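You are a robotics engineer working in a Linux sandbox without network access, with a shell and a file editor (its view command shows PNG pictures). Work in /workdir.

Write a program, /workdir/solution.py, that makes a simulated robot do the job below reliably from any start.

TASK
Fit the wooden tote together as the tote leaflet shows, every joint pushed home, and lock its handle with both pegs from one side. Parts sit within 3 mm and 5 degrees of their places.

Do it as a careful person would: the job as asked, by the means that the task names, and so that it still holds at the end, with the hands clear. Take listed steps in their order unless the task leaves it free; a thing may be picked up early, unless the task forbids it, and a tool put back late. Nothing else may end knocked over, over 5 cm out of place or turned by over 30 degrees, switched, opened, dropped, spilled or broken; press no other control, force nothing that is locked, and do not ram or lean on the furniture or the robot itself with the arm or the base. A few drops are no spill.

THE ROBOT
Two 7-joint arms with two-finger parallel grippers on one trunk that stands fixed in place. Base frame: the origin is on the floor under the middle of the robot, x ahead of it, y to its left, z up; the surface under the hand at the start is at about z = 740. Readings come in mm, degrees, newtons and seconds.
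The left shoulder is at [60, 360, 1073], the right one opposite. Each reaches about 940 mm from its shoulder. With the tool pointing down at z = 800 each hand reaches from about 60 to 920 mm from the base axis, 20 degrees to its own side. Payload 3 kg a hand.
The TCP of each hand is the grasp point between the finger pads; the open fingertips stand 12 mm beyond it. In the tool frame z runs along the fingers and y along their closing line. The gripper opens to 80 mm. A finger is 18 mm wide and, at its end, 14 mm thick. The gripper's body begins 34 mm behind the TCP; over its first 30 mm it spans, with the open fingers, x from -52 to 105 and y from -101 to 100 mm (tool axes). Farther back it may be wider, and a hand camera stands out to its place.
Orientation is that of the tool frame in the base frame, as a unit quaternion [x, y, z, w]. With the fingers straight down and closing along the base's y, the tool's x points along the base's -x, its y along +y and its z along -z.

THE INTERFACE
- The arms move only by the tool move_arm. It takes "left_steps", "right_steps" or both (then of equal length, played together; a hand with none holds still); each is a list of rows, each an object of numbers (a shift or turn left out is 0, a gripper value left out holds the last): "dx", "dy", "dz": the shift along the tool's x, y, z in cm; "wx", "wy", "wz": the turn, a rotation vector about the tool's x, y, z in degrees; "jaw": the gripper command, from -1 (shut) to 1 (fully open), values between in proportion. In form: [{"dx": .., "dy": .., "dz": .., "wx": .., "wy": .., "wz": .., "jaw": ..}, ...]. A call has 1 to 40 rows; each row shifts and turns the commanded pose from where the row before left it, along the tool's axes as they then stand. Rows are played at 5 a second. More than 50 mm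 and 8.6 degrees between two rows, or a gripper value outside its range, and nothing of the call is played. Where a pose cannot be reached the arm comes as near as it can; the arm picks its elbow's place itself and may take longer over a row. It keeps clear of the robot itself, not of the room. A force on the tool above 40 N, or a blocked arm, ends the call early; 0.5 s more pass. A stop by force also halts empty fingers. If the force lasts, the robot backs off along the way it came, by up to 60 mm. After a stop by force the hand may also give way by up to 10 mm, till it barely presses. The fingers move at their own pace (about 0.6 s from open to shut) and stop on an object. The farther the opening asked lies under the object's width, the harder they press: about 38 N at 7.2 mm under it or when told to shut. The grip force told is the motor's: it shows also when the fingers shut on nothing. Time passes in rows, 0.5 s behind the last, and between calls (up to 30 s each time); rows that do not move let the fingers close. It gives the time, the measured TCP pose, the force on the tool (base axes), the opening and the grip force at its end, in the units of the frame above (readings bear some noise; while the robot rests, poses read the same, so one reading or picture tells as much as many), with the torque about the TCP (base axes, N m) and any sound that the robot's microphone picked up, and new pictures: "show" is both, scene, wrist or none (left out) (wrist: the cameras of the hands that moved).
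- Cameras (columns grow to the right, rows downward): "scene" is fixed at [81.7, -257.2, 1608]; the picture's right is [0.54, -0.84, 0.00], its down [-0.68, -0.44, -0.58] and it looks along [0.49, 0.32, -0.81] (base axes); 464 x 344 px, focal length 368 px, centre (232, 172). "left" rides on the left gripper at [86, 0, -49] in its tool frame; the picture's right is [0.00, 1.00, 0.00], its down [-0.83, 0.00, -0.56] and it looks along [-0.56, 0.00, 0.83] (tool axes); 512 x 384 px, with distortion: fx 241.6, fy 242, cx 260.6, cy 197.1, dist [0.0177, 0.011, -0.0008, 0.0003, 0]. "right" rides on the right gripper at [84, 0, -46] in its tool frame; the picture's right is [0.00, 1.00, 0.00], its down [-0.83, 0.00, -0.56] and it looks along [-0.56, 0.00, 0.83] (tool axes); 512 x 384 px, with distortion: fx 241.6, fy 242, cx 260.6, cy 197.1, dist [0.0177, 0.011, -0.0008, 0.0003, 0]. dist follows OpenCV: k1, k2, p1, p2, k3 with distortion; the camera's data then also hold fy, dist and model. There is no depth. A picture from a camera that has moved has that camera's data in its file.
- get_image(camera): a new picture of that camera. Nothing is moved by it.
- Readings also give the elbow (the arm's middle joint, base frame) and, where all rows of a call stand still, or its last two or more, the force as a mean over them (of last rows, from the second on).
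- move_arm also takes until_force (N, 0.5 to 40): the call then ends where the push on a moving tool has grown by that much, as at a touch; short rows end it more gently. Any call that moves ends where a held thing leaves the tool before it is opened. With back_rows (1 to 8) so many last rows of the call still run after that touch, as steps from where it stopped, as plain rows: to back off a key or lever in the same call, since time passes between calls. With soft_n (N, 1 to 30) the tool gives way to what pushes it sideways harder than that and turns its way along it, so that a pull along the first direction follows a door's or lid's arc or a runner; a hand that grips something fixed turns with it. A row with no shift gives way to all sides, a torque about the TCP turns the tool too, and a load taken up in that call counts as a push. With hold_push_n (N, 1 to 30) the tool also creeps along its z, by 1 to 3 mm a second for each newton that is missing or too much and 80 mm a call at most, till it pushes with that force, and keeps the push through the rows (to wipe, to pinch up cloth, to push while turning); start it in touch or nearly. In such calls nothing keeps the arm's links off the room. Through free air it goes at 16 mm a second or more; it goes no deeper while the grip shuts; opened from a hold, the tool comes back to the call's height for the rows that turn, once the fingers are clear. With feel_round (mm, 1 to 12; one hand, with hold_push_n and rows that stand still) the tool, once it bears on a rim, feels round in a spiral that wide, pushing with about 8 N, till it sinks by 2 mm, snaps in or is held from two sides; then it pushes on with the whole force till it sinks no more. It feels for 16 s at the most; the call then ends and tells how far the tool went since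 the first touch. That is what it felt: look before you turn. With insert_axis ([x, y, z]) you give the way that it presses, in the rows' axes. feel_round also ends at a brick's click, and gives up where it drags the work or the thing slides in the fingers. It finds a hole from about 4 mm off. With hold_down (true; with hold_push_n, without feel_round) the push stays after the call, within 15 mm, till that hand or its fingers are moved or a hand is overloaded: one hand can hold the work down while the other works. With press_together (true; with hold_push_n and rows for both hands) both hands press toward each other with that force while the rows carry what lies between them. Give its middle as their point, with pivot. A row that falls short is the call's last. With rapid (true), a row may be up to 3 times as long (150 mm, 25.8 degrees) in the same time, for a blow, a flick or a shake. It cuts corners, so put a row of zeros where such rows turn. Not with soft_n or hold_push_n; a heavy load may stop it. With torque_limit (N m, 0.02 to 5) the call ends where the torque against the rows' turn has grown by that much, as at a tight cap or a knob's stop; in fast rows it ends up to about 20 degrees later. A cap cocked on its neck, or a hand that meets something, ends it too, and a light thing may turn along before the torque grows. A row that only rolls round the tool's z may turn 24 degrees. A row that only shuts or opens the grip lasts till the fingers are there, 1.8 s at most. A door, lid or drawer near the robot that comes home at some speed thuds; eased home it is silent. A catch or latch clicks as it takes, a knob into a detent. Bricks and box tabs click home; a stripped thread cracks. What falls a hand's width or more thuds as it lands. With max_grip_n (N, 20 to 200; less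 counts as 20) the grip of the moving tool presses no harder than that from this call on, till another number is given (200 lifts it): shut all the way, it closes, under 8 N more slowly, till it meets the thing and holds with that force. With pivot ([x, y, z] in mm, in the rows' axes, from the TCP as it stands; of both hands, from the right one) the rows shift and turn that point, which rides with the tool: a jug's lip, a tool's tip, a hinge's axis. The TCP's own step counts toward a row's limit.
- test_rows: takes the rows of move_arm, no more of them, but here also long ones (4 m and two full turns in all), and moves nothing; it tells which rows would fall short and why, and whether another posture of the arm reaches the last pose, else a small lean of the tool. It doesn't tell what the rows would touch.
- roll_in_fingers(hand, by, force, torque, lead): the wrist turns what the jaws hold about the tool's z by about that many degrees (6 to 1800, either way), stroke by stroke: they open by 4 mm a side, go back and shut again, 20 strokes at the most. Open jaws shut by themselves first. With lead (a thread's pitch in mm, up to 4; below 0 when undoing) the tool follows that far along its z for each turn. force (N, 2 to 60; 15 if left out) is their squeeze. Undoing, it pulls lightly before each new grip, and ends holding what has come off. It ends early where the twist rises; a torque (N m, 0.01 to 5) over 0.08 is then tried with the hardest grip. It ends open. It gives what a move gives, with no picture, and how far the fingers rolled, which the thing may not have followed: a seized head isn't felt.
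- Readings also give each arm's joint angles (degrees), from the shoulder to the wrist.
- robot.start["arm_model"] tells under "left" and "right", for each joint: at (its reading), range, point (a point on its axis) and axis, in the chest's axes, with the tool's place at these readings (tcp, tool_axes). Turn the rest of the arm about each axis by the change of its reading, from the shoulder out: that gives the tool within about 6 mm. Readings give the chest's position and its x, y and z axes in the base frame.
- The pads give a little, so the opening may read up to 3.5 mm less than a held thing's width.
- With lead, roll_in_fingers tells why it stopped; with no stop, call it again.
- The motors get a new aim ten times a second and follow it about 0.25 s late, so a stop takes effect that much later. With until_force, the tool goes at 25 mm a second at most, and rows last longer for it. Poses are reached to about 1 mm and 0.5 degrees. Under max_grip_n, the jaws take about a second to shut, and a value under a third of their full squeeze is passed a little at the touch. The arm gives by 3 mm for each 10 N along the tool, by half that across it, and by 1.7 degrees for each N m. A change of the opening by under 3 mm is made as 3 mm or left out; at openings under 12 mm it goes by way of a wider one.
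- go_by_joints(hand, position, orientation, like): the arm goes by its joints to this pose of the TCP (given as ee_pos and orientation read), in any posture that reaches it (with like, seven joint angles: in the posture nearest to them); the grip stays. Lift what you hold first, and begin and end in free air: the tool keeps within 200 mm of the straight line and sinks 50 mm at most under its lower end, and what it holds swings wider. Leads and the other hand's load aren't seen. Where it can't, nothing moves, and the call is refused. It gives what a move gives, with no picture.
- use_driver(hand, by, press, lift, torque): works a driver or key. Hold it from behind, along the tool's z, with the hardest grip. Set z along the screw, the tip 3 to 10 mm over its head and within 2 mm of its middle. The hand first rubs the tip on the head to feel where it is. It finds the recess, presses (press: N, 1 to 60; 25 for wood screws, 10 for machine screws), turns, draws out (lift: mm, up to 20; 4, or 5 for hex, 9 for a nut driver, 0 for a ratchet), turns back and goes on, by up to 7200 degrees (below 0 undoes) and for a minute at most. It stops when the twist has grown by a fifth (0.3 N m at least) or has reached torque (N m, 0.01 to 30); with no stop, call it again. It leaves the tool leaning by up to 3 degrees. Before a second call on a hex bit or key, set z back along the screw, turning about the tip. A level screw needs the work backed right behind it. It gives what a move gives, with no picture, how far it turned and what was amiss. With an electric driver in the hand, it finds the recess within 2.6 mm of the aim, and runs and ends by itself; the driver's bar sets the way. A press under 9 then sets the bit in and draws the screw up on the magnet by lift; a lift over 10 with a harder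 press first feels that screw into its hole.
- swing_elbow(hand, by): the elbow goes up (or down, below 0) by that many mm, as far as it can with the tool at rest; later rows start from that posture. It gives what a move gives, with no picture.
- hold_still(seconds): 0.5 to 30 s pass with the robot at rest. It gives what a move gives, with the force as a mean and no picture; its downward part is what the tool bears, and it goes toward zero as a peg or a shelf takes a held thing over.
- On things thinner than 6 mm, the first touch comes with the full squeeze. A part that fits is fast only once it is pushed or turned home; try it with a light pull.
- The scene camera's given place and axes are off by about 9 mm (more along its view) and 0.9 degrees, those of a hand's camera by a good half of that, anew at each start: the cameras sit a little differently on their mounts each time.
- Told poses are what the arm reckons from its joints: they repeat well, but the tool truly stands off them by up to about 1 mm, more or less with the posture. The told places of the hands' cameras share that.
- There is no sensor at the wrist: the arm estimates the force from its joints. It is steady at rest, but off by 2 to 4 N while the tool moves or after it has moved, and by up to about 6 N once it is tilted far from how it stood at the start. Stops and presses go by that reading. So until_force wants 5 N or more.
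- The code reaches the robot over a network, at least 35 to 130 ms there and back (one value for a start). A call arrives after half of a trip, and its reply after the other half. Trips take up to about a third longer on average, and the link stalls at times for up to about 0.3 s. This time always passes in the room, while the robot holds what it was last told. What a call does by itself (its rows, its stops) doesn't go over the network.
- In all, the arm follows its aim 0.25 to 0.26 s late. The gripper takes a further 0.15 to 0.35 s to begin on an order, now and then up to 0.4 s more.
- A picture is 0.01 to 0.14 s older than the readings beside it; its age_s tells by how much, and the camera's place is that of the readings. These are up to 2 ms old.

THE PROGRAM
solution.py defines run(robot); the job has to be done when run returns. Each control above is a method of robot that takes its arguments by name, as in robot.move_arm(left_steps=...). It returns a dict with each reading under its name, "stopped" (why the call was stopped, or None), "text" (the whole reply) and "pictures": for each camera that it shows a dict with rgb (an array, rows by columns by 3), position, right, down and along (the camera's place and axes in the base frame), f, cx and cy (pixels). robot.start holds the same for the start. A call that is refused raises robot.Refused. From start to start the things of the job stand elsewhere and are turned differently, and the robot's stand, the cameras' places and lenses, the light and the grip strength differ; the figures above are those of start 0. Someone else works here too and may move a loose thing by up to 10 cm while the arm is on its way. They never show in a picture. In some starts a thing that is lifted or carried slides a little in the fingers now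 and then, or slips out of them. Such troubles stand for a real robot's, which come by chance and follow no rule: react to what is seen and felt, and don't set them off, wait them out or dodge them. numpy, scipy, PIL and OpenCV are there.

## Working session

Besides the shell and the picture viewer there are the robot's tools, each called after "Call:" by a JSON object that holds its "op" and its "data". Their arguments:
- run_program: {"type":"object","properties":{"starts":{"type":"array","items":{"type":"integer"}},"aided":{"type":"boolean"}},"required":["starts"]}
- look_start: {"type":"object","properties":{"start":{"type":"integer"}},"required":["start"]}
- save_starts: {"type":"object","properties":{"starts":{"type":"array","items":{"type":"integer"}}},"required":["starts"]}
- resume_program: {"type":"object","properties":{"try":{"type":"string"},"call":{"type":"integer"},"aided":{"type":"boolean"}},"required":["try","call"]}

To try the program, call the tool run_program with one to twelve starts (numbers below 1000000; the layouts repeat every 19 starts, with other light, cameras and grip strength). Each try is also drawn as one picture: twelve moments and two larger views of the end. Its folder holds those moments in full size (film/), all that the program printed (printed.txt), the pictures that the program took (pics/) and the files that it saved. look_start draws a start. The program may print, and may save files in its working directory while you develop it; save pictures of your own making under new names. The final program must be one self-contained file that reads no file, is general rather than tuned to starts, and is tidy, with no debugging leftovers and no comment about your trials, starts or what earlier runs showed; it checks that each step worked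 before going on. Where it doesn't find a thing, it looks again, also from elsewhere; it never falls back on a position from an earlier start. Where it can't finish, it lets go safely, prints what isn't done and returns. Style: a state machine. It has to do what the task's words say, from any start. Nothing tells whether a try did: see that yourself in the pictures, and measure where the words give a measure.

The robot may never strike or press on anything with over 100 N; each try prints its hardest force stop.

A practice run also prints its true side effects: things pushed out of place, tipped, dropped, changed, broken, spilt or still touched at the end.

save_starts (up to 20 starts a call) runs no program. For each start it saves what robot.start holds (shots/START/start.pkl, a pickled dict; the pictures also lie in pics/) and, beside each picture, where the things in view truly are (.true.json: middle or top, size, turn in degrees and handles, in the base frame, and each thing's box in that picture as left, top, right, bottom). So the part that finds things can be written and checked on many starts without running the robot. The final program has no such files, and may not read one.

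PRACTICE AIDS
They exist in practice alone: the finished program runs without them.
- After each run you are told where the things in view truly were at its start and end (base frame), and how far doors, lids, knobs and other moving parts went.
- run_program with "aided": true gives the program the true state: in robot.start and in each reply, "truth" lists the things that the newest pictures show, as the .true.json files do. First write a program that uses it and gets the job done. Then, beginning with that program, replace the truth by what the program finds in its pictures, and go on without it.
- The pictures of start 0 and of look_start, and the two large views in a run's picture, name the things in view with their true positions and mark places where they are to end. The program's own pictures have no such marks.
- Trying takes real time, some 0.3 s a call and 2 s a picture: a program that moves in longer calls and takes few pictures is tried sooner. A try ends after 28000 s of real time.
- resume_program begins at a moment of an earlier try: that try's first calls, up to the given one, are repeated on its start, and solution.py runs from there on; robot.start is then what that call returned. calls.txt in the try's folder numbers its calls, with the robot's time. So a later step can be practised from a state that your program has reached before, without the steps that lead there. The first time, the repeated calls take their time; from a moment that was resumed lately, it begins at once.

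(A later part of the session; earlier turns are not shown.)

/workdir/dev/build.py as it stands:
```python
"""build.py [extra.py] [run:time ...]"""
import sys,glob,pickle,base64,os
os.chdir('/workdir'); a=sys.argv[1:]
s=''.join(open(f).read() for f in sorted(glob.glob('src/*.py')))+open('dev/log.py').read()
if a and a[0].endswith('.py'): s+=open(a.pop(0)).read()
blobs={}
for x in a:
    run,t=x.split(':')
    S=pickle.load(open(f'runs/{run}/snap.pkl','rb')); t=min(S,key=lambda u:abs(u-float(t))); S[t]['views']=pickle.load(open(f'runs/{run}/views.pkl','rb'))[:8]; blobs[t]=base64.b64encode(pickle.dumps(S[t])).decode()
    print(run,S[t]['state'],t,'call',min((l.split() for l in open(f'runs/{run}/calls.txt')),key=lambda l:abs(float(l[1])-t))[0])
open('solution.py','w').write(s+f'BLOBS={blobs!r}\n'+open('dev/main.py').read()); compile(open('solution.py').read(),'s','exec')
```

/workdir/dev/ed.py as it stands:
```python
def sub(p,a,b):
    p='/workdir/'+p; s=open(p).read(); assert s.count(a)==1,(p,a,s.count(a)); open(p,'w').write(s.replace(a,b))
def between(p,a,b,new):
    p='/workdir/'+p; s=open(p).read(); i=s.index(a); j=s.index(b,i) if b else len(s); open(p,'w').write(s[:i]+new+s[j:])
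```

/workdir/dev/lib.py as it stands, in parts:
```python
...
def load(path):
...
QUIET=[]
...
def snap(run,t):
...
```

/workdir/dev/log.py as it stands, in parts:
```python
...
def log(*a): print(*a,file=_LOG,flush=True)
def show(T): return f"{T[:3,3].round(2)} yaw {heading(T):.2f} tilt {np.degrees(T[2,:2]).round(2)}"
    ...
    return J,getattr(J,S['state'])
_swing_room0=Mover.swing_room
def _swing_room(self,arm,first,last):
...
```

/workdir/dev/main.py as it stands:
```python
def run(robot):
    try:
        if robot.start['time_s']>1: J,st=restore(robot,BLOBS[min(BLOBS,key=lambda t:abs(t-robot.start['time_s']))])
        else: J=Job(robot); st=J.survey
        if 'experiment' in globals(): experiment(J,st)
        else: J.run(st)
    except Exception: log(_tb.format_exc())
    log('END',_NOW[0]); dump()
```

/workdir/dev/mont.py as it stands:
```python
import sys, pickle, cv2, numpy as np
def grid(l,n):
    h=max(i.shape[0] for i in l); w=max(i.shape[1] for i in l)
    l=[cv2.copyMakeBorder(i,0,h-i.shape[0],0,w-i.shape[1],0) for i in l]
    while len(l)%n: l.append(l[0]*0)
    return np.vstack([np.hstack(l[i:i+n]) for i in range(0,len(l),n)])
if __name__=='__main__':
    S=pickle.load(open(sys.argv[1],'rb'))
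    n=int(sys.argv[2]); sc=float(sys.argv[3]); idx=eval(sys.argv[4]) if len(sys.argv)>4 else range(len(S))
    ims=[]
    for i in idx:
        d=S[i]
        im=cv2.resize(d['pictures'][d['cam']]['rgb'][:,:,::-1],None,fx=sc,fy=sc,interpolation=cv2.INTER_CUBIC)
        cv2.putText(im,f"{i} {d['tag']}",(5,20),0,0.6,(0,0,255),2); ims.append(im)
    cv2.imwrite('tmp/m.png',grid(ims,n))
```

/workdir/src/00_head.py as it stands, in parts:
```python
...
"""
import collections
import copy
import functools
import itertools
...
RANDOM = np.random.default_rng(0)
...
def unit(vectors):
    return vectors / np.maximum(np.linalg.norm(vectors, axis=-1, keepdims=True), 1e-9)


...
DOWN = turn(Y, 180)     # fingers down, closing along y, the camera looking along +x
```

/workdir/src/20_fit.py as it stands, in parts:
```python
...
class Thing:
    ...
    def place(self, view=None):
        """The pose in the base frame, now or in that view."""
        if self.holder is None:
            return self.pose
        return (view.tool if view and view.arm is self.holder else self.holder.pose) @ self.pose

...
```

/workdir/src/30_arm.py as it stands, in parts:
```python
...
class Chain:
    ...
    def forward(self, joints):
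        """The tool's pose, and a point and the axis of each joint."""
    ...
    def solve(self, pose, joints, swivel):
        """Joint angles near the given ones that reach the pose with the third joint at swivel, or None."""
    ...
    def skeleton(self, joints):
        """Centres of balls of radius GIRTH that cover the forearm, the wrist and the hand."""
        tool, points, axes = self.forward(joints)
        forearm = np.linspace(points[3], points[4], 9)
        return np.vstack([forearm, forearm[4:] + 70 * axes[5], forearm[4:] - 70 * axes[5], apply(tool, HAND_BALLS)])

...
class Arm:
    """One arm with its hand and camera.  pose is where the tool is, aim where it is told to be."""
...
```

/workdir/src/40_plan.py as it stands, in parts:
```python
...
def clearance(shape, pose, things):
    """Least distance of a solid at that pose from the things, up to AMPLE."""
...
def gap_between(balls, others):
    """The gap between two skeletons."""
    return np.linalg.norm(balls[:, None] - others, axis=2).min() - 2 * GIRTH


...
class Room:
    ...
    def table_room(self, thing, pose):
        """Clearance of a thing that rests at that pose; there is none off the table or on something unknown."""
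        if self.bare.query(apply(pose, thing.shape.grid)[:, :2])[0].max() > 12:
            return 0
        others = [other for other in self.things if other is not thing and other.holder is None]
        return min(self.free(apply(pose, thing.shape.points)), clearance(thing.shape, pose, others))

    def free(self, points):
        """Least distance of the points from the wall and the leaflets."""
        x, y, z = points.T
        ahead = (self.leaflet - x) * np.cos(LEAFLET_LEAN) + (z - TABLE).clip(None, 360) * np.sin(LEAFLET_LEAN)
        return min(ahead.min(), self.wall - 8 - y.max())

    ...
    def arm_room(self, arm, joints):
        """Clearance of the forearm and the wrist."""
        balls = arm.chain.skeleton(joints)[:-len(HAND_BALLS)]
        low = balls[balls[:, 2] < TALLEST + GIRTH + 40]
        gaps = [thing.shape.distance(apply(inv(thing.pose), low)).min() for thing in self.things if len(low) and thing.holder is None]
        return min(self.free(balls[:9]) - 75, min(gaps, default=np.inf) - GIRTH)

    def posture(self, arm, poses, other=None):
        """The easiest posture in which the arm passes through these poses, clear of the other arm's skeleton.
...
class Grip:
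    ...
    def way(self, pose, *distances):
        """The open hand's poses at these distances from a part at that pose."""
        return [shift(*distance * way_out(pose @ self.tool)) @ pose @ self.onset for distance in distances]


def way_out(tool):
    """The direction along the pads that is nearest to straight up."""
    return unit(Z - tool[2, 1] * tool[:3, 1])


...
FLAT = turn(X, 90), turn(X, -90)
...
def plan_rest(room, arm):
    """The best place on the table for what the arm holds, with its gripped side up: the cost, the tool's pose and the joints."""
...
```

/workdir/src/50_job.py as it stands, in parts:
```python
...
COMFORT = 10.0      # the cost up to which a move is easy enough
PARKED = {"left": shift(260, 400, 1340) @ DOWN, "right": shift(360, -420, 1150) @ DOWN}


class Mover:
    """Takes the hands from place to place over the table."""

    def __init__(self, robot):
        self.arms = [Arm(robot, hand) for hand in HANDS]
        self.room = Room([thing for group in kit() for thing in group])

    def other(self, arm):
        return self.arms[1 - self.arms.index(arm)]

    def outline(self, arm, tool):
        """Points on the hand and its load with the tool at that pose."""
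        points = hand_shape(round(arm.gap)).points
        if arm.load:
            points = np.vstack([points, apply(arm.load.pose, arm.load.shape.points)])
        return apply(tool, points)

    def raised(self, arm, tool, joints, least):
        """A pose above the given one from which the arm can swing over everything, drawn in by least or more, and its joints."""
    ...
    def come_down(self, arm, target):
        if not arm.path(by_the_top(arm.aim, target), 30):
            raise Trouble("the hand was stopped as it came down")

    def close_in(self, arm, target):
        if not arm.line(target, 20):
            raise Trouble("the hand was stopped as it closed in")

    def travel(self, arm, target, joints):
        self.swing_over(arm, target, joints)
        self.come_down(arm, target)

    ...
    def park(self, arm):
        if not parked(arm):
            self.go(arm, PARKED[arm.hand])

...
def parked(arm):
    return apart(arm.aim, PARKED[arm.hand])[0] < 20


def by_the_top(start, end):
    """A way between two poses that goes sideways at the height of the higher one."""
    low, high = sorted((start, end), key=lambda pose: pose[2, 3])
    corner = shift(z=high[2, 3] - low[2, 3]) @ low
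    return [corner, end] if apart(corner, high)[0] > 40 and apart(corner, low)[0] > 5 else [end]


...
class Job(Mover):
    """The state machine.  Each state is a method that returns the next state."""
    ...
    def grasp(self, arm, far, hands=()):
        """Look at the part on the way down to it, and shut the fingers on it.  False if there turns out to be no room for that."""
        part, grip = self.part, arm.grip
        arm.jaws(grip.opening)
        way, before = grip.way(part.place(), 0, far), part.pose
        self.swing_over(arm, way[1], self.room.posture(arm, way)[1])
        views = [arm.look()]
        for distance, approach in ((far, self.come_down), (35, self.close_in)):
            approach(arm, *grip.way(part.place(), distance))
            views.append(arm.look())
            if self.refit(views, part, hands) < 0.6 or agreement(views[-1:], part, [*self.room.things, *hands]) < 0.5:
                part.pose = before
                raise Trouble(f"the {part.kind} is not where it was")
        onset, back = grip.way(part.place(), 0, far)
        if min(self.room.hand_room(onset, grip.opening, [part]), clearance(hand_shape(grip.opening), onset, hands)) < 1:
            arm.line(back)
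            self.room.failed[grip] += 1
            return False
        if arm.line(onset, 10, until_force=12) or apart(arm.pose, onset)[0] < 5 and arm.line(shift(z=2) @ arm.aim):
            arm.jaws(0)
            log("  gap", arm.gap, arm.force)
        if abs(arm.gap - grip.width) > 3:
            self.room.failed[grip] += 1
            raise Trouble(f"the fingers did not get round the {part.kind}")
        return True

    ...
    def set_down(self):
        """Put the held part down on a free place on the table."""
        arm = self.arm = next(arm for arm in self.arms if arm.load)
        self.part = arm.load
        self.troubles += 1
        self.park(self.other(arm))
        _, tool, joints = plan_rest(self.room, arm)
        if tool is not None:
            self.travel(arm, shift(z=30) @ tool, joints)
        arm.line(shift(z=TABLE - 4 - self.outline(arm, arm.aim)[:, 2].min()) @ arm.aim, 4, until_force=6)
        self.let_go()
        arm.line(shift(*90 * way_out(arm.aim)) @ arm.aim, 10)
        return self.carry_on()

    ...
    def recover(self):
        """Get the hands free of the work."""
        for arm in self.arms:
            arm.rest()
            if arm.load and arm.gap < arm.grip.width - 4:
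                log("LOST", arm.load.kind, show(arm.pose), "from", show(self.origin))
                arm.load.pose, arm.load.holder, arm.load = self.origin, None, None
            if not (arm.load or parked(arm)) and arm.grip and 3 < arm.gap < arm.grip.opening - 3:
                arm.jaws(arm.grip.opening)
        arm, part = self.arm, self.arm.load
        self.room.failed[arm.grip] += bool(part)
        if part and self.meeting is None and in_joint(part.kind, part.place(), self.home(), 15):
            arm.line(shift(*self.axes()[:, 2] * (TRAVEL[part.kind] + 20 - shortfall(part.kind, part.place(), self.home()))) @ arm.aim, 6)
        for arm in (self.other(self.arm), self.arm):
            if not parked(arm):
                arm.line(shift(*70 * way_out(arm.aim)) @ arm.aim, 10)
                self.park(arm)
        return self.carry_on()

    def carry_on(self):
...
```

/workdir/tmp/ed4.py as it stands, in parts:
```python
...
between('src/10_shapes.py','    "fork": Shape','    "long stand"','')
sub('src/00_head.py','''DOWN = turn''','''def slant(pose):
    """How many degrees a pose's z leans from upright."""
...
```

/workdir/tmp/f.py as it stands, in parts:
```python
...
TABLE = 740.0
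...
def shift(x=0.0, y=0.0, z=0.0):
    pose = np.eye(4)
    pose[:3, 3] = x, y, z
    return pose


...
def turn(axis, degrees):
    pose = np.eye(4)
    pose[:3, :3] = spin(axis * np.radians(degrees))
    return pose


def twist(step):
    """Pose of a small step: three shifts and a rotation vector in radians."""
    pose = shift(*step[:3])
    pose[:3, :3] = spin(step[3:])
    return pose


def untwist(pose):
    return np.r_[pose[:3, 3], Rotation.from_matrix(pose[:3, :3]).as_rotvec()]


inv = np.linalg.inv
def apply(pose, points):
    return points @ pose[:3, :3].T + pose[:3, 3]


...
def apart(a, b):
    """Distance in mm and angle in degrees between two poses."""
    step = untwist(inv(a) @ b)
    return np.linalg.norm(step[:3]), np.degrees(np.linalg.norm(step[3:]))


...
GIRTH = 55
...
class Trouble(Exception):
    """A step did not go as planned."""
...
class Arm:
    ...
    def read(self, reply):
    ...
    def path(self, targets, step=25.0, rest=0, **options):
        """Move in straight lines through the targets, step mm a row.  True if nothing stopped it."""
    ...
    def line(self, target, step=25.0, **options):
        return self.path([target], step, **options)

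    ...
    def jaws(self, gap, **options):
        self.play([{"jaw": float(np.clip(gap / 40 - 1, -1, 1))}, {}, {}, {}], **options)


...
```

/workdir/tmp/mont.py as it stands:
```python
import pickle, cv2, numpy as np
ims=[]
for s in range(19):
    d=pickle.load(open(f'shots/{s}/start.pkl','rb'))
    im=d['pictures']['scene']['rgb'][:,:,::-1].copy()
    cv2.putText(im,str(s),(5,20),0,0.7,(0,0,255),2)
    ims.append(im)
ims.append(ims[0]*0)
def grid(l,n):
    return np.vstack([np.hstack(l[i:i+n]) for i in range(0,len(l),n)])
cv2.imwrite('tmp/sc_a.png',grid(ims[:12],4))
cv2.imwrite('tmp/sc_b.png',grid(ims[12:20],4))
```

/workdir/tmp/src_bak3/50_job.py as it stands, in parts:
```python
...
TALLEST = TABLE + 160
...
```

```bash
cd /workdir && sed -n 1,125p src/50_job.py | grep -v "^$" | sed -n 5,75p; sed -n 155,166p src/30_arm.py; grep -h REFUSED runs/0[56]*/log.txt | cut -c1-230 | sort | uniq -c | sort -rn | head -5; ls -d runs/063_* | head -20 | tr '\n' ' '
cat > dev/sim.py <<'E'
"""Kinematic stand-in: fuzz the transits for dropped parts.  sim.py SEED N"""
from lib import *
import lib
QUIET.append(1)
EV=[]
def _path(self,targets,step=25.0,rest=0,**o):
    for T in targets:
        d=untwist(inv(self.aim)@T); A=self.aim; n=max(1,int(apart(A,T)[0]/25))
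        for k in range(1,n+1):
            P=A@twist(d*k/n); j=None
            for sw in (0,-4,4,-10,10):
                if j is None: j=self.chain.solve(P,self.joints,self.joints[2]+sw)
            if j is None: EV.append(('short',self.hand)); self.aim=self.pose; return True
            self.joints=j; self.pose=P
        self.aim=self.pose=T
    return True
def _swing(self,target,joints):
    L=np.linspace(self.joints,joints,30); P=np.array([self.chain.forward(j)[0][:3,3] for j in L]); a,b=P[0],P[-1]
    t=((P-a)@(b-a)/max((b-a)@(b-a),1)).clip(0,1); off=np.linalg.norm(P-a-t[:,None]*(b-a),axis=1).max(); sink=min(a[2],b[2])-P[:,2].min()
    o=self.mate.chain.skeleton(self.mate.joints); gap=min(gap_between(self.chain.skeleton(j),o) for j in L)
    if off>200 or sink>50 or gap<-45: EV.append(('refused',round(off),round(sink),round(gap))); return False
    low=min(self.job.outline(self,self.chain.forward(j)[0])[:,2].min() for j in L)
    if low<TALLEST: EV.append(('low',round(low-TALLEST)))
    self.joints=joints; self.aim=self.pose=target; return True
def _jaws(self,gap,**o): self.gap=self.grip.width if gap==0 and self.grip else gap
Arm.path,Arm.swing,Arm.jaws=_path,_swing,_jaws
Arm.look=lambda self:None; Arm.rest=lambda self:np.zeros(3)
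Job.refit=lambda *a,**k:1.0; Job.in_hand=lambda *a:None; Job.stays=lambda *a:True
lib.agreement=lambda *a:1.0; lib.snapshot=lambda *a:None
def ready(J):
    for a in J.arms:
        a.mate=J.other(a); a.job=J; a.load=None; a.gap=80; a.force=np.zeros(3); a.stopped=None
        a.aim=a.pose=PARKED[a.hand]; a.joints=J.room.posture(a,[a.pose])[1]
def play(J):
    st=J.choose; names=[]
    try:
        while st.__name__ not in ('align','drag','press','finish','set_down') and len(names)<12:
            names.append(st.__name__); st=st()
        return 'ok '+st.__name__,names
    except Trouble as t:
        msg=str(t)
        try: J.recover(); return 'TROUBLE '+msg,names
        except Trouble as t: return 'DEADLOCK '+msg,names
def case(seed):
    rng=np.random.default_rng(seed); runs=sorted(r.split('/')[-2] for r in glob.glob('/workdir/runs/06[237]_*/snap.pkl'))
    run=runs[rng.integers(len(runs))]; S=pickle.load(open(f'/workdir/runs/{run}/snap.pkl','rb'))
    ts=[t for t in S if S[t]['state']=='fetch']; J=snap(run,ts[rng.integers(max(1,len(ts)-2))]); ready(J); p=J.part
    if p.kind=='peg' or p.holder: return None
    origin=p.pose; mid=p.shape.bounds.mean(0)
    for _ in range(200):
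        face=turn(X,180) if p.kind=='lid' else FLAT[rng.integers(2)]
        xy=origin[:2,3]+rng.uniform(0,1)*(J.tote[0].pose[:2,3]-origin[:2,3])*rng.integers(2)+rng.normal(0,70,2)
        pose=shift(*xy,TABLE-apply(face,p.shape.bounds)[:,2].min())@turn(Z,rng.uniform(0,360))@face@shift(*-mid*(1,1,0)*0)
        if J.room.table_room(p,pose)>1: p.pose=pose; return run,J
if __name__=='__main__':
    seeds=range(int(sys.argv[1]),int(sys.argv[1])+int(sys.argv[2])) if sys.argv[1]!='l' else map(int,sys.argv[2:])
    for seed in seeds:
        c=case(seed)
        if c:
            run,J=c; EV.clear(); t0=time.time(); at0=J.part.pose[:2,3].round(); kind=J.part.kind
            r,names=play(J); print(seed,run,kind,at0,r,'>'.join(n[:5] for n in names),collections.Counter(e[0] for e in EV).most_common(),[e for e in EV if e[0]!='short'][:2],round(time.time()-t0),flush=True)
E
cd dev && (OMP_NUM_THREADS=1 timeout 420 python sim.py 0 200 > ../tmp/simA.txt 2>&1 & OMP_NUM_THREADS=1 timeout 420 python sim.py 1000 200 > ../tmp/simB.txt 2>&1; wait); cat ../tmp/simA.txt ../tmp/simB.txt | wc -l; cat ../tmp/simA.txt ../tmp/simB.txt | grep -v "ok .*\[\] \[\]" | cut -c1-220 | head -50
```

```text
    """Takes the hands from place to place over the table."""
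    def __init__(self, robot):
        self.arms = [Arm(robot, hand) for hand in HANDS]
        self.room = Room([thing for group in kit() for thing in group])
    def other(self, arm):
        return self.arms[1 - self.arms.index(arm)]
    def outline(self, arm, tool):
        """Points on the hand and its load with the tool at that pose."""
        points = hand_shape(round(arm.gap)).points
        if arm.load:
            points = np.vstack([points, apply(arm.load.pose, arm.load.shape.points)])
        return apply(tool, points)
    def raised(self, arm, tool, joints, least):
        """A pose above the given one from which the arm can swing over everything, drawn in by least or more, and its joints."""
        rise = max(0, TALLEST + 45 - self.outline(arm, tool)[:, 2].min())
        inward = unit((arm.chain.points[0] - tool[:3, 3]) * (1, 1, 0))
        for pull in range(least, 260, 15):
            pose = shift(*(pull * inward + rise * Z)) @ tool
            found = arm.chain.solve(pose, joints, joints[2])
            if found is not None and found[3] > 45:
                return pose, found
        return None, None
    def swing_room(self, arm, first, last):
        """Least distance of the hand and its load from the wall, the leaflets and the other arm on a way by the joints."""
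        other = self.other(arm).chain.skeleton(self.other(arm).joints)
        return min(min(self.room.free(self.outline(arm, arm.chain.forward(joints)[0])), gap_between(arm.chain.skeleton(joints), other))
                   for joints in np.linspace(first, last, 16))
    def swing_over(self, arm, target, joints, split=True):
        """Lift the hand and swing it to above the target, if need be nearer to the shoulder or in two legs."""
        here, posture = arm.aim, arm.joints
        if joints is None:
            raise Trouble("that place is out of reach")
        for pull in (0, 60, 120, 180):
            (start, first), (over, last) = self.raised(arm, here, posture, pull), self.raised(arm, target, joints, pull)
            if start is None or over is None or self.swing_room(arm, first, last) < 12:
                continue
            if apart(start, arm.aim)[0] > 10 and not arm.path(by_the_top(arm.aim, start), 30):
                raise Trouble("the hand was stopped as it rose")
            if arm.swing(over, last):
                return
        if not split:
            raise Trouble("the arm found no way over")
        middle = (arm.joints + joints) / 2
        self.swing_over(arm, arm.chain.forward(middle)[0], middle, False)
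        self.swing_over(arm, target, joints, False)
    def come_down(self, arm, target):
        if not arm.path(by_the_top(arm.aim, target), 30):
            raise Trouble("the hand was stopped as it came down")
    def close_in(self, arm, target):
        if not arm.line(target, 20):
            raise Trouble("the hand was stopped as it closed in")
    def travel(self, arm, target, joints):
        self.swing_over(arm, target, joints)
        self.come_down(arm, target)
    def go(self, arm, target):
        self.travel(arm, target, self.room.posture(arm, [target])[1])
    def park(self, arm):
        if not parked(arm):
            self.go(arm, PARKED[arm.hand])
    def glance(self, arm, tool):
        """A list of the picture from that pose; it is empty if the arm can't get there."""
        try:
            self.go(arm, tool)
        except Trouble:
            return []
        return [arm.look()]
    def scan(self, sights):
        """Pictures of the table from these sights."""
        views = []
        for arm in self.arms:
            self.park(self.other(arm))
    def swing(self, target, joints):
        """Move by the joints into the given posture.  True if the arm got there."""
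        try:
            self.read(self.robot.go_by_joints(hand=self.hand, position=target[:3, 3].tolist(), like=joints.tolist(),
                                              orientation=Rotation.from_matrix(target[:3, :3]).as_quat().tolist()))
        except self.robot.Refused as why:
            log("    REFUSED", why, self.joints, joints, show(self.pose), show(target))
            return False
        self.aim = self.pose
        return not self.stopped

    def jaws(self, gap, **options):
      1     REFUSED right [ 26.  -4.  -1. 148. -71.  17. -85.] [34. 48. -0. 67. 36. 59. 92.] it found no way there; nothing moved
      1     REFUSED right [  71.  -13.  -27.  144. -123.   25.    9.] [ 39.  49.   0.  54.   9. 112.  15.] it found no way there; nothing moved
      1     REFUSED left [ -2.  51.   1.  51.  16. 114.  26.] [ 30.  10.   0. 126. -62.  21. -94.] it found no way there; nothing moved
      1     REFUSED it found no way there; nothing moved [21.1 35.4  0.1 88.  22.4 41.9 97.1] [  49.06   29.31   -0.     99.26   -1.18   31.46 -176.78] [756.1 -60.5 966.4] yaw 90.95 tilt [19.62  9.39] [539.98 192.39 968.82] yaw 46.72 tilt
      1     REFUSED it found no way there; nothing moved [20.8 35.5  0.3 88.  22.4 41.9 97. ] [  48.99   29.29   -0.     99.46   -1.38   30.92 -176.56] [756.9 -62.8 966.5] yaw 90.89 tilt [19.71  9.46] [540.92 192.1  968.64] yaw 46.61 tilt
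runs/063_start136 runs/063_start137 runs/063_start138 runs/063_start139 runs/063_start140 runs/063_start141 runs/063_start142 runs/063_start143 runs/063_start144 runs/063_start145 runs/063_start146 runs/063_start147 108
1 063_start143 divider [358. 279.] ok align choos>fetch>choos>pass_>choos>bring [('refused', 1), ('low', 1)] [('refused', 202, 0, 111), ('low', -4)] 9
2 067_start345678 side [ 608. -395.] ok align choos>fetch>choos>pass_>choos>bring [('short', 1)] [] 5
4 067_start123456 handle [594.  15.] ok align choos>fetch>choos>pass_>choos>bring [('low', 1)] [('low', -16)] 3
6 063_start143 divider [414. 386.] ok align choos>fetch>choos>pass_>choos>bring [('refused', 1)] [('refused', 214, 0, 119)] 8
11 063_start137 end [496. 445.] TROUBLE the arm found no way over choos>fetch [] [] 5
16 063_start145 divider [606. 331.] ok align choos>fetch>choos>pass_>choos>bring [('low', 1)] [('low', -1)] 4
22 067_start152 side [ 581. -209.] ok align choos>fetch>choos>pass_>choos>bring [('short', 1)] [] 5
29 067_start789012 end [531. 349.] TROUBLE the arm found no way over choos>fetch [] [] 3
31 063_start145 handle [696. 206.] ok align choos>fetch>choos>pass_>choos>bring [('low', 1)] [('low', -40)] 3
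33 067_start61234 side [734. 114.] ok align choos>fetch>choos>pass_>choos>bring [('short', 1)] [] 4
43 063_start144 divider [806. 396.] ok align choos>fetch>choos>pass_>choos>bring [('low', 1)] [('low', -17)] 3
46 063_start144 handle [383.  84.] ok align choos>fetch>choos>pass_>choos>bring [('low', 1)] [('low', -41)] 4
47 063_start136 handle [753. -23.] ok align choos>fetch>choos>pass_>choos>bring [('low', 1)] [('low', -40)] 3
48 063_start137 side [ 480. -169.] ok align choos>fetch>choos>pass_>choos>bring [('refused', 3)] [('refused', 210, 0, 44), ('refused', 213, 0, 96)] 4
1002 063_start146 side [620.  25.] ok align choos>fetch>choos>pass_>choos>bring [('low', 1), ('short', 1)] [('low', -10)] 3
1008 063_start141 end [495. 319.] ok align choos>fetch>choos>pass_>choos>bring [('refused', 1)] [('refused', 220, 0, 137)] 2
1011 063_start140 side [667. -54.] ok align choos>fetch>choos>pass_>choos>bring [('short', 1)] [] 6
1012 067_start152 side [ 594. -151.] ok align choos>fetch>choos>pass_>choos>bring [('short', 1)] [] 5
1017 067_start901234 handle [686.  66.] ok align choos>fetch>choos>pass_>choos>bring [('low', 1)] [('low', -41)] 3
1020 067_start61234 divider [532. 541.] ok align choos>fetch>choos>pass_>choos>bring [('short', 1)] [] 7
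1023 063_start139 side [ 633. -259.] ok align choos>fetch>choos>pass_>choos>bring [('short', 1)] [] 5
1024 063_start145 side [ 559. -102.] ok align choos>fetch>choos>pass_>choos>bring [('low', 1)] [('low', -33)] 5
1029 063_start145 handle [608.  11.] ok align choos>fetch>choos>pass_>choos>bring [('low', 1)] [('low', -33)] 3
1038 063_start143 side [563. -12.] ok align choos>fetch>choos>pass_>choos>bring [('low', 1)] [('low', -16)] 5
1041 067_start61234 handle [755. 209.] ok align choos>fetch>choos>pass_>choos>bring [('low', 1)] [('low', -14)] 3
1052 063_start147 side [ 648. -273.] ok align choos>fetch>choos>pass_>choos>bring [('short', 1)] [] 5
1054 063_start140 end [437. 285.] ok align choos>fetch>choos>pass_>choos>bring [('refused', 1)] [('refused', 207, 0, 122)] 4
1057 067_start61234 side [617.  51.] ok align choos>fetch>choos>pass_>choos>bring [('low', 1)] [('low', -6)] 3
1059 063_start147 side [ 670. -305.] ok align choos>fetch>choos>pass_>choos>bring [('short', 1)] [] 3
1060 063_start136 handle [767.  47.] ok align choos>fetch>choos>pass_>choos>bring [('low', 1)] [('low', -33)] 3
```

```bash
cd /workdir/dev && cat ../tmp/simA.txt ../tmp/simB.txt | awk '{print $0}' | sed -E 's/.*\] (ok [a-z_]+|TROUBLE [a-z ]+|DEADLOCK [a-z ]+) choos.*/\1/' | sort | uniq -c; cat > t60.py <<'E'
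from sim import *
r0=Mover.swing_room
def sr(self,arm,first,last):
    r=r0(self,arm,first,last)
    if r<12:
        o=self.other(arm).chain.skeleton(self.other(arm).joints); L=np.linspace(first,last,10)
        print('  ',arm.hand,first.round(),last.round(),'free',np.round([self.room.free(self.outline(arm,arm.chain.forward(j)[0])) for j in L]),'gap',round(min(gap_between(arm.chain.skeleton(j),o) for j in L)))
    return r
Mover.swing_room=sr
ra=Mover.raised
def rs(self,arm,tool,joints,least):
    r=ra(self,arm,tool,joints,least)
    if r[0] is None: print('   not raised',show(tool),joints.round(),least)
    return r
Mover.raised=rs
for s in sys.argv[1:]:
    run,J=case(int(s)); print(s,J.room.wall,play(J))
E
python t60.py 11 29 | cut -c1-220
```

```text
      2 TROUBLE the arm found no way over
     75 ok align
     31 ok drag
   not raised [422.39 470.14 847.22] yaw -18.95 tilt [19.6 -0. ] [ -9.   2.  -0. 159.  82.   9.  72.] 0
   not raised [422.39 470.14 847.22] yaw -18.95 tilt [19.6 -0. ] [ -9.   2.  -0. 159.  82.   9.  72.] 60
   not raised [422.39 470.14 847.22] yaw -18.95 tilt [19.6 -0. ] [ -9.   2.  -0. 159.  82.   9.  72.] 120
   not raised [422.39 470.14 847.22] yaw -18.95 tilt [19.6 -0. ] [ -9.   2.  -0. 159.  82.   9.  72.] 180
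   not raised [422.39 470.14 847.22] yaw -18.95 tilt [19.6 -0. ] [ -9.   2.  -0. 159.  82.   9.  72.] 0
   not raised [422.39 470.14 847.22] yaw -18.95 tilt [19.6 -0. ] [ -9.   2.  -0. 159.  82.   9.  72.] 60
   not raised [422.39 470.14 847.22] yaw -18.95 tilt [19.6 -0. ] [ -9.   2.  -0. 159.  82.   9.  72.] 120
   not raised [422.39 470.14 847.22] yaw -18.95 tilt [19.6 -0. ] [ -9.   2.  -0. 159.  82.   9.  72.] 180
11 600.0 ('TROUBLE the arm found no way over', ['choose', 'fetch'])
   not raised [457.96 375.94 845.  ] yaw -20.42 tilt [-0.  0.] [ -33.    4.   30.  157.   -5.   20. -199.] 0
   not raised [457.96 375.94 845.  ] yaw -20.42 tilt [-0.  0.] [ -33.    4.   30.  157.   -5.   20. -199.] 60
   not raised [457.96 375.94 845.  ] yaw -20.42 tilt [-0.  0.] [ -33.    4.   30.  157.   -5.   20. -199.] 120
   not raised [457.96 375.94 845.  ] yaw -20.42 tilt [-0.  0.] [ -33.    4.   30.  157.   -5.   20. -199.] 180
   not raised [457.96 375.94 845.  ] yaw -20.42 tilt [-0.  0.] [ -33.    4.   30.  157.   -5.   20. -199.] 0
   not raised [457.96 375.94 845.  ] yaw -20.42 tilt [-0.  0.] [ -33.    4.   30.  157.   -5.   20. -199.] 60
   not raised [457.96 375.94 845.  ] yaw -20.42 tilt [-0.  0.] [ -33.    4.   30.  157.   -5.   20. -199.] 120
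   not raised [457.96 375.94 845.  ] yaw -20.42 tilt [-0.  0.] [ -33.    4.   30.  157.   -5.   20. -199.] 180
29 652.0 ('TROUBLE the arm found no way over', ['choose', 'fetch'])
```

```bash
cd /workdir/dev && cat > e70.py <<'E'
from ed import *
between('src/50_job.py','    def raised(self','    def come_down(self','''    def swing_clear(self, arm, postures):
        """Whether a way by the joints through these postures passes over everything, clear of the room and the other arm."""
        other = self.other(arm)
        balls = other.chain.skeleton(other.joints)
        load = apply(other.load.place(), other.load.shape.grid) if other.load else balls
        for joints in np.vstack([postures, *[np.linspace(first, last, 16) for first, last in zip(postures, postures[1:])]]):
            points, own = self.outline(arm, arm.chain.forward(joints)[0]), arm.chain.skeleton(joints)
            if points[:, 2].min() < TALLEST or min(self.room.free(points), gap_between(own, balls), gap_between(own, load) + GIRTH) < 12:
                return False
        return True

    def perches(self, arm, tool, joints):
        """Poses about the given one where a swing can begin or end, with their joints; the nearest come first."""
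        rise = max(0, TALLEST + 45 - self.outline(arm, tool)[:, 2].min())
        inward = unit((arm.chain.points[0] - tool[:3, 3]) * (1, 1, 0))
        for pull, aside, up in PERCHES:
            pose = shift(*(pull * inward + aside * np.cross(Z, inward) + (rise + up) * Z)) @ tool
            found = arm.chain.solve(pose, joints, joints[2])
            if found is not None and found[3] > 45 and self.swing_clear(arm, [found]):
                yield pose, found

    def route(self, arm, target, joints):
        """A clear way to above the target: the perches at its ends, and its postures, if need be with a detour between them."""
        ends = [list(itertools.islice(self.perches(arm, *end), 6)) for end in ((arm.aim, arm.joints), (target, joints))]
        pairs = sorted(itertools.product(*map(enumerate, ends)), key=lambda pair: pair[0][0] + pair[1][0])
        for spread, (_, (start, first)), (_, (over, last)) in ((spread, *pair) for spread in range(0, 70, 3) for pair in pairs):
            detour = RANDOM.normal((first + last) / 2, spread).clip(*(arm.chain.limits + (10, -10)).T)
            postures = [first, detour, last] if spread else [first, last]
            if self.swing_clear(arm, postures) and (not spread or self.room.arm_room(arm, detour) > 20):
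                return start, over, postures
        raise Trouble("the arm found no way over")

    def swing(self, arm, target, joints, halvings=2):
        """Swing into a posture; a swing that the robot finds too wide is made in halves."""
        if arm.swing(target, joints):
            return
        if arm.stopped or not halvings:
            raise Trouble("the arm did not finish its swing")
        middle = (arm.joints + joints) / 2
        self.swing(arm, arm.chain.forward(middle)[0], middle, halvings - 1)
        self.swing(arm, target, joints, halvings - 1)

    def swing_over(self, arm, target, joints):
        """Lift the hand and swing it to above the target."""
        if joints is None:
            raise Trouble("that place is out of reach")
        start, over, (_, *detours, last) = self.route(arm, target, joints)
        log("    ROUTE", arm.hand, (start - arm.aim)[:3, 3].round(), (over - target)[:3, 3].round(), detours)
        if apart(start, arm.aim)[0] > 10 and not arm.path(by_the_top(arm.aim, start), 30):
            raise Trouble("the hand was stopped as it rose")
        for detour in detours:
            self.swing(arm, arm.chain.forward(detour)[0], detour)
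        self.swing(arm, over, last)

''')
sub('src/50_job.py','''"right": shift(360, -420, 1150) @ DOWN}
''','''"right": shift(360, -420, 1150) @ DOWN}
PERCHES = sorted(itertools.product((0, 30, 60, 120, 180, 240, -40, -100), (0, -70, 70), (0, 50, 110)),     # inward, aside, up
                 key=lambda offset: np.linalg.norm(np.multiply(offset, (1, 1.5, 1))))
''')
sub('src/50_job.py','''        self.swing_over(arm, way[1], self.room.posture(arm, way)[1])
''','''        try:
            self.swing_over(arm, way[1], self.room.posture(arm, way)[1])
        except Trouble:
            self.room.failed[grip] += 1
            raise
''')
sub('src/50_job.py','''        self.park(self.other(arm))
        _, tool, joints = plan_rest(self.room, arm)
        if tool is not None:
            self.travel(arm, shift(z=30) @ tool, joints)
''','''        with contextlib.suppress(Trouble):
            self.park(self.other(arm))
            _, tool, joints = plan_rest(self.room, arm)
            if tool is not None:
                self.travel(arm, shift(z=30) @ tool, joints)
''')
sub('src/50_job.py','''"""Put the held part down on a free place on the table."""''','''"""Put the held part down on a free place on the table, or else right where it is."""''')
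sub('src/50_job.py','''                arm.line(shift(*70 * way_out(arm.aim)) @ arm.aim, 10)
                self.park(arm)
''','''                arm.line(shift(*70 * way_out(arm.aim)) @ arm.aim, 10)
                with contextlib.suppress(Trouble):      # the other arm may have to go first
                    self.park(arm)
''')
sub('src/00_head.py','import collections\n','import collections\nimport contextlib\n')
s=open('/workdir/dev/log.py').read(); open('/workdir/dev/log.py','w').write(s[:s.index('_swing_room0=')])
E
python e70.py && grep -n "raised\|swing_room" ../src/*.py; sed -i 's/^def _jaws/def _line_stub(): pass\ndef _jaws/' sim.py
python - <<'E'
s=open('/workdir/dev/sim.py').read()
s=s.replace("def ready(J):","""_route0=Mover.route
def _route(self,arm,target,joints):
    t0=time.time(); r=_route0(self,arm,target,joints)
    if len(r[2])>2: EV.append(('detour',(r[2][1]-(r[2][0]+r[2][2])/2).round().tolist()))
    if time.time()-t0>1: EV.append(('slow',round(time.time()-t0,1)))
    return r
Mover.route=_route
def ready(J):""")
open('/workdir/dev/sim.py','w').write(s)
E
OMP_NUM_THREADS=1 python sim.py l 11 29 1 4 31 46 48 | cut -c1-230
```

```text
11 063_start137 end [496. 445.] TROUBLE the arm found no way over choos>fetch [] [] 5
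29 067_start789012 end [531. 349.] ok align choos>fetch>choos>pass_>choos>bring [] [] 4
1 063_start143 divider [358. 279.] ok align choos>fetch>choos>pass_>choos>bring [('refused', 1)] [('refused', 202, 0, 111)] 9
4 067_start123456 handle [594.  15.] ok align choos>fetch>choos>pass_>choos>bring [] [] 3
31 063_start145 handle [696. 206.] ok align choos>fetch>choos>pass_>choos>bring [] [] 3
46 063_start144 handle [383.  84.] ok align choos>fetch>choos>pass_>choos>bring [] [] 4
48 063_start137 side [ 480. -169.] ok align choos>fetch>choos>pass_>choos>bring [('refused', 1)] [('refused', 202, 0, 21)] 4
```

```bash
cd /workdir/dev && cat > t60.py <<'E'
from sim import *
r0=Mover.route
def rt(self,arm,target,joints):
    try: return r0(self,arm,target,joints)
    except Trouble:
        print(arm.hand,'limits',arm.chain.limits.tolist())
        for tool,j in ((arm.aim,arm.joints),(target,joints)):
            print('  ',show(tool),j.round(),'perches',len(list(self.perches(arm,tool,j))),'low',self.outline(arm,tool)[:,2].min().round(),'free',self.room.free(self.outline(arm,tool)).round())
            for z in (20,50,100): print('     ',z,[None if (f:=arm.chain.solve(shift(z=z)@tool,j,j[2]+sw)) is None else f.round().tolist() for sw in (0,-20,20)])
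        raise
Mover.route=rt
for s in sys.argv[1:]:
    run,J=case(int(s)); print(s,J.room.wall,play(J))
E
python t60.py 11 | cut -c1-220
```

```text
left limits [[-164.0, 164.0], [-99.0, 99.0], [-164.0, 164.0], [6.0, 174.0], [-164.0, 164.0], [-33.0, 179.0], [-209.0, 119.0]]
   [ 260.  400. 1340.] yaw 180.00 tilt [-0.  0.] [-11. -54.  -0. 122.  -0. 112. -11.] perches 69 low 1328.0 free 89.0
      20 [[-11.0, -52.0, 0.0, 118.0, -0.0, 115.0, -11.0], [58.0, -63.0, -20.0, 115.0, -22.0, 125.0, 36.0], [-80.0, -63.0, 20.0, 115.0, 22.0, 125.0, -58.0]]
      50 [[-11.0, -49.0, 0.0, 111.0, -0.0, 118.0, -11.0], [63.0, -61.0, -20.0, 108.0, -22.0, 129.0, 38.0], [-86.0, -61.0, 20.0, 108.0, 22.0, 129.0, -61.0]]
      100 [[-11.0, -43.0, 0.0, 98.0, -0.0, 125.0, -11.0], [70.0, -55.0, -20.0, 95.0, -24.0, 136.0, 41.0], [-93.0, -55.0, 20.0, 95.0, 24.0, 136.0, -64.0]]
   [422.39 470.14 847.22] yaw -18.95 tilt [19.6 -0. ] [ -9.   2.  -0. 159.  82.   9.  72.] perches 0 low 833.0 free 3.0
      20 [[-10.0, -3.0, -0.0, 162.0, 70.0, 10.0, 83.0], [10.0, -4.0, -20.0, 162.0, 68.0, 9.0, 84.0], [-30.0, -3.0, 20.0, 162.0, 71.0, 11.0, 82.0]]
      50 [[-12.0, -11.0, -0.0, 165.0, 52.0, 13.0, 99.0], [6.0, -12.0, -20.0, 167.0, 42.0, 10.0, 106.0], [-31.0, -11.0, 20.0, 164.0, 59.0, 16.0, 94.0]]
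      100 [[-16.0, -22.0, -0.0, 167.0, 33.0, 21.0, 115.0], None, [-34.0, -22.0, 20.0, 165.0, 46.0, 26.0, 106.0]]
11 600.0 ('TROUBLE the arm found no way over', ['choose', 'fetch'])
```

```bash
cd /workdir/dev && python - <<'E'
from ed import *
between('src/50_job.py','PERCHES = sorted','\n\nclass Mover','''PERCHES = sorted(itertools.product((0, 30, 60, 120, 180, 240, -50), (0, -35, 35), (0, 70)),     # inward, aside and up
                 key=lambda offset: np.abs(offset) @ (1, 2, 1))
''')
sub('src/50_job.py','self.perches(arm, *end), 6))','self.perches(arm, *end), 7))')
s=open('/workdir/dev/sim.py').read()
s=s.replace('''        try: J.recover(); return 'TROUBLE '+msg,names
''','''        try:
            J.recover(); J.troubles+=1
            if not all(parked(a) for a in J.arms): J.park(J.arms[1]); J.park(J.arms[0])
            if J.troubles<5:
                r,more=play(J); return f'TROUBLE({msg}) '+r,names+more
            return 'GIVEUP '+msg,names
''')
# also parts that lean on their stand, and a slip or trouble in mid hand-over
s=s.replace('''        if J.room.table_room(p,pose)>1''','''        if seed%4==3 and p.kind in ('end','side','divider'):
            p.pose=origin@shift(rng.normal(0,4),0,6)@turn(X,rng.choice([-1,1])*rng.uniform(25,65))
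            if clearance(p.shape,p.pose,[t for t in J.room.things if t is not p and t.shape.paint!='blue'])>0 and J.room.free(apply(p.pose,p.shape.points))>0: return run,J
            continue
        if J.room.table_room(p,pose)>1''')
s=s.replace('''def play(J):''','''_grasp0=Job.grasp; MID=[0]
def _grasp(self,arm,far,hands=()):
    if hands and MID[0]:
        MID[0]=0; way=arm.grip.way(self.part.place(),0,far); arm.jaws(arm.grip.opening)
        self.swing_over(arm,way[1],self.room.posture(arm,way)[1]); self.come_down(arm,way[1]); self.close_in(arm,*arm.grip.way(self.part.place(),35))
        raise Trouble('forced')
    return _grasp0(self,arm,far,hands)
Job.grasp=_grasp
def play(J):''')
s=s.replace("run,J=c; EV.clear();","run,J=c; EV.clear(); MID[0]=seed%2==0;")
open('/workdir/dev/sim.py','w').write(s)
E
OMP_NUM_THREADS=1 python sim.py l 29 | cut -c1-230
(OMP_NUM_THREADS=1 timeout 520 python sim.py 2000 300 > ../tmp/simA.txt 2>&1 & OMP_NUM_THREADS=1 timeout 520 python sim.py 3000 300 > ../tmp/simB.txt 2>&1; wait); cat ../tmp/simA.txt ../tmp/simB.txt | sed -E 's/^[0-9]+ [^ ]+ [a-z]+ \[[^]]*\] (.*) choos.*/\1/' | cut -c1-150| sort | uniq -c; cat ../tmp/simA.txt ../tmp/simB.txt | grep "detour\|slow\|low\|DEAD\|GIVE" | cut -c1-250 | head -20
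```

```text
29 067_start789012 end [531. 349.] ok align choos>fetch>choos>pass_>choos>bring [('short', 1)] [] 4
     60 TROUBLE(forced) ok align
      4 TROUBLE(there is no way to bring the side) TROUBLE(there is no way to bring the side) TROUBLE(there is no way to bring the side) TROUBLE(there is no w
     61 ok align
     36 ok drag
2003 067_start345678 side [ 745. -249.] TROUBLE(there is no way to bring the side) TROUBLE(there is no way to bring the side) TROUBLE(there is no way to bring the side) TROUBLE(there is no way to bring the side) GIVEUP there is no way to bring the si
2018 063_start140 side [577. -53.] TROUBLE(there is no way to bring the side) TROUBLE(there is no way to bring the side) TROUBLE(there is no way to bring the side) TROUBLE(there is no way to bring the side) GIVEUP there is no way to bring the side ch
2025 063_start143 handle [710. 142.] ok align choos>fetch>choos>pass_>choos>bring [('low', 1)] [('low', 0)] 4
2059 063_start142 side [ 692. -116.] TROUBLE(there is no way to bring the side) TROUBLE(there is no way to bring the side) TROUBLE(there is no way to bring the side) TROUBLE(there is no way to bring the side) GIVEUP there is no way to bring the side 
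2077 067_start789012 handle [724.  96.] ok align choos>fetch>choos>pass_>choos>bring [('low', 1)] [('low', 0)] 3
3039 063_start144 side [ 747. -246.] TROUBLE(there is no way to bring the side) TROUBLE(there is no way to bring the side) TROUBLE(there is no way to bring the side) TROUBLE(there is no way to bring the side) GIVEUP there is no way to bring the side 
```

```bash
cd /workdir && cat > dev/x_recover.py <<'E'
def experiment(J,st):
    for a in J.arms: a.aim=a.pose
    J.origin=J.part.pose
    J.run(J.recover)
E
cd dev && python - <<'E'
from lib import *
for r,t in (('067_start345678',118.5),('067_start901234',673.6)):
    J=snap(r,t); print(J.part.kind,show(J.part.pose),[(x.kind,x.pose[:2,3].round().tolist()) for x in J.tote])
E
cd .. ; awk '$2>585 && $2<665' runs/066_start901234/calls.txt | awk '{printf "%s:%s%s ", $1,$2,($4=="go_by_joints"?"J":"")}'; echo; python dev/build.py dev/x_recover.py 067_start345678:118.5
```

```text
end [608.32 435.74 759.76] yaw 25.94 tilt [-0.04  0.06] [('floor', [623.0, 82.0]), ('end', [621.0, 182.0])]
handle [789.22 -90.39 754.36] yaw 89.69 tilt [0.04 0.08] [('floor', [499.0, 98.0]), ('end', [458.0, 189.0]), ('end', [540.0, 7.0]), ('side', [544.0, 118.0]), ('side', [453.0, 77.0]), ('divider', [483.0, 132.0]), ('divider', [514.0, 63.0]), ('lid', [499.0, 98.0])]
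372:586.5 373:588.2 374:589.2 375:590.7 376:593.2J 377:594.0 378:596.1 379:599.5J 380:600.6 381:602.0 382:603.1 383:604.6 384:605.7 385:608.1 386:610.3 387:611.7 388:612.8 389:613.8 390:615.9 391:617.1 392:620.4J 393:621.2 394:623.9J 395:624.8 396:625.8 397:627.4J 398:628.3 399:629.4 400:632.1J 401:632.9 402:634.0 403:636.6J 404:637.5 405:640.2J 406:641.0 407:642.1 408:644.2J 409:645.1 410:646.1 411:649.0J 412:649.9 413:650.9 414:664.4J 
067_start345678 fetch 118.5 call 64
```

Call:
{"op": "resume_program", "data": {"try": "runs/066_start345678", "call": 75}}

```text
start 345678: the program ran to its end; ended at 878 s after 360 calls; force stops 0; side effects: none; picture: runs/068_start345678/film.png
truly, at the start (base frame, mm): tote floor middle [624.0, 83.0, 749.0], turned -89.0 degrees; tote end middle [609.0, 436.0, 819.0], turned 26.0 degrees; tote side middle [700.0, -224.0, 788.0], turned -112.0 degrees; tote divider middle [654.0, 343.0, 788.0], turned 26.0 degrees; locking peg middle [519.0, -197.0, 760.0], turned 97.0 degrees; tote end middle [631.0, 389.0, 819.0], turned 26.0 degrees; tote side middle [748.0, -243.0, 788.0], turned -112.0 degrees; tote divider middle [676.0, 298.0, 788.0], turned 26.0 degrees; locking peg middle [525.0, -246.0, 760.0], turned 97.0 degrees; tote lid middle [774.0, 142.0, 756.0], turned -17.0 degrees; tote handle middle [444.0, 66.0, 755.0], turned -70.0 degrees; wing nut middle [559.0, -480.0, 752.0], turned 110.0 degrees; round spacer middle [632.0, -485.0, 750.0], turned 90.0 degrees; peg rest middle [525.0, -221.0, 750.0], turned -83.0 degrees; wing nut middle [559.0, -555.0, 752.0], turned 110.0 degrees; round spacer middle [702.0, -485.0, 750.0], turned 90.0 degrees
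truly, at the end (base frame, mm): tote floor middle [624.0, 83.0, 749.0], turned -89.0 degrees; tote end middle [584.0, 472.0, 800.0], turned 27.0 degrees; tote side middle [700.0, -224.0, 788.0], turned -112.0 degrees; tote divider middle [654.0, 341.0, 788.0], turned 26.0 degrees; locking peg middle [519.0, -197.0, 760.0], turned 97.0 degrees; tote end middle [621.0, 183.0, 817.0], turned 2.0 degrees; tote side middle [748.0, -243.0, 788.0], turned -112.0 degrees; tote divider middle [676.0, 296.0, 788.0], turned 27.0 degrees; locking peg middle [525.0, -246.0, 760.0], turned 97.0 degrees; tote lid middle [774.0, 142.0, 756.0], turned -17.0 degrees; tote handle middle [444.0, 66.0, 755.0], turned -70.0 degrees
Trouble: the arm found no way over.
Trouble: the arm found no way over.
Trouble: the arm found no way over.
Trouble: the arm found no way over.
Trouble: the arm found no way over.
Trouble: the arm found no way over.
Trouble: the arm found no way over.
Trouble: the arm found no way over.
Trouble: the arm found no way over.
Trouble: the arm found no way over.
Not fitted: end, side, side, divider, divider, lid, handle, peg, peg.
```

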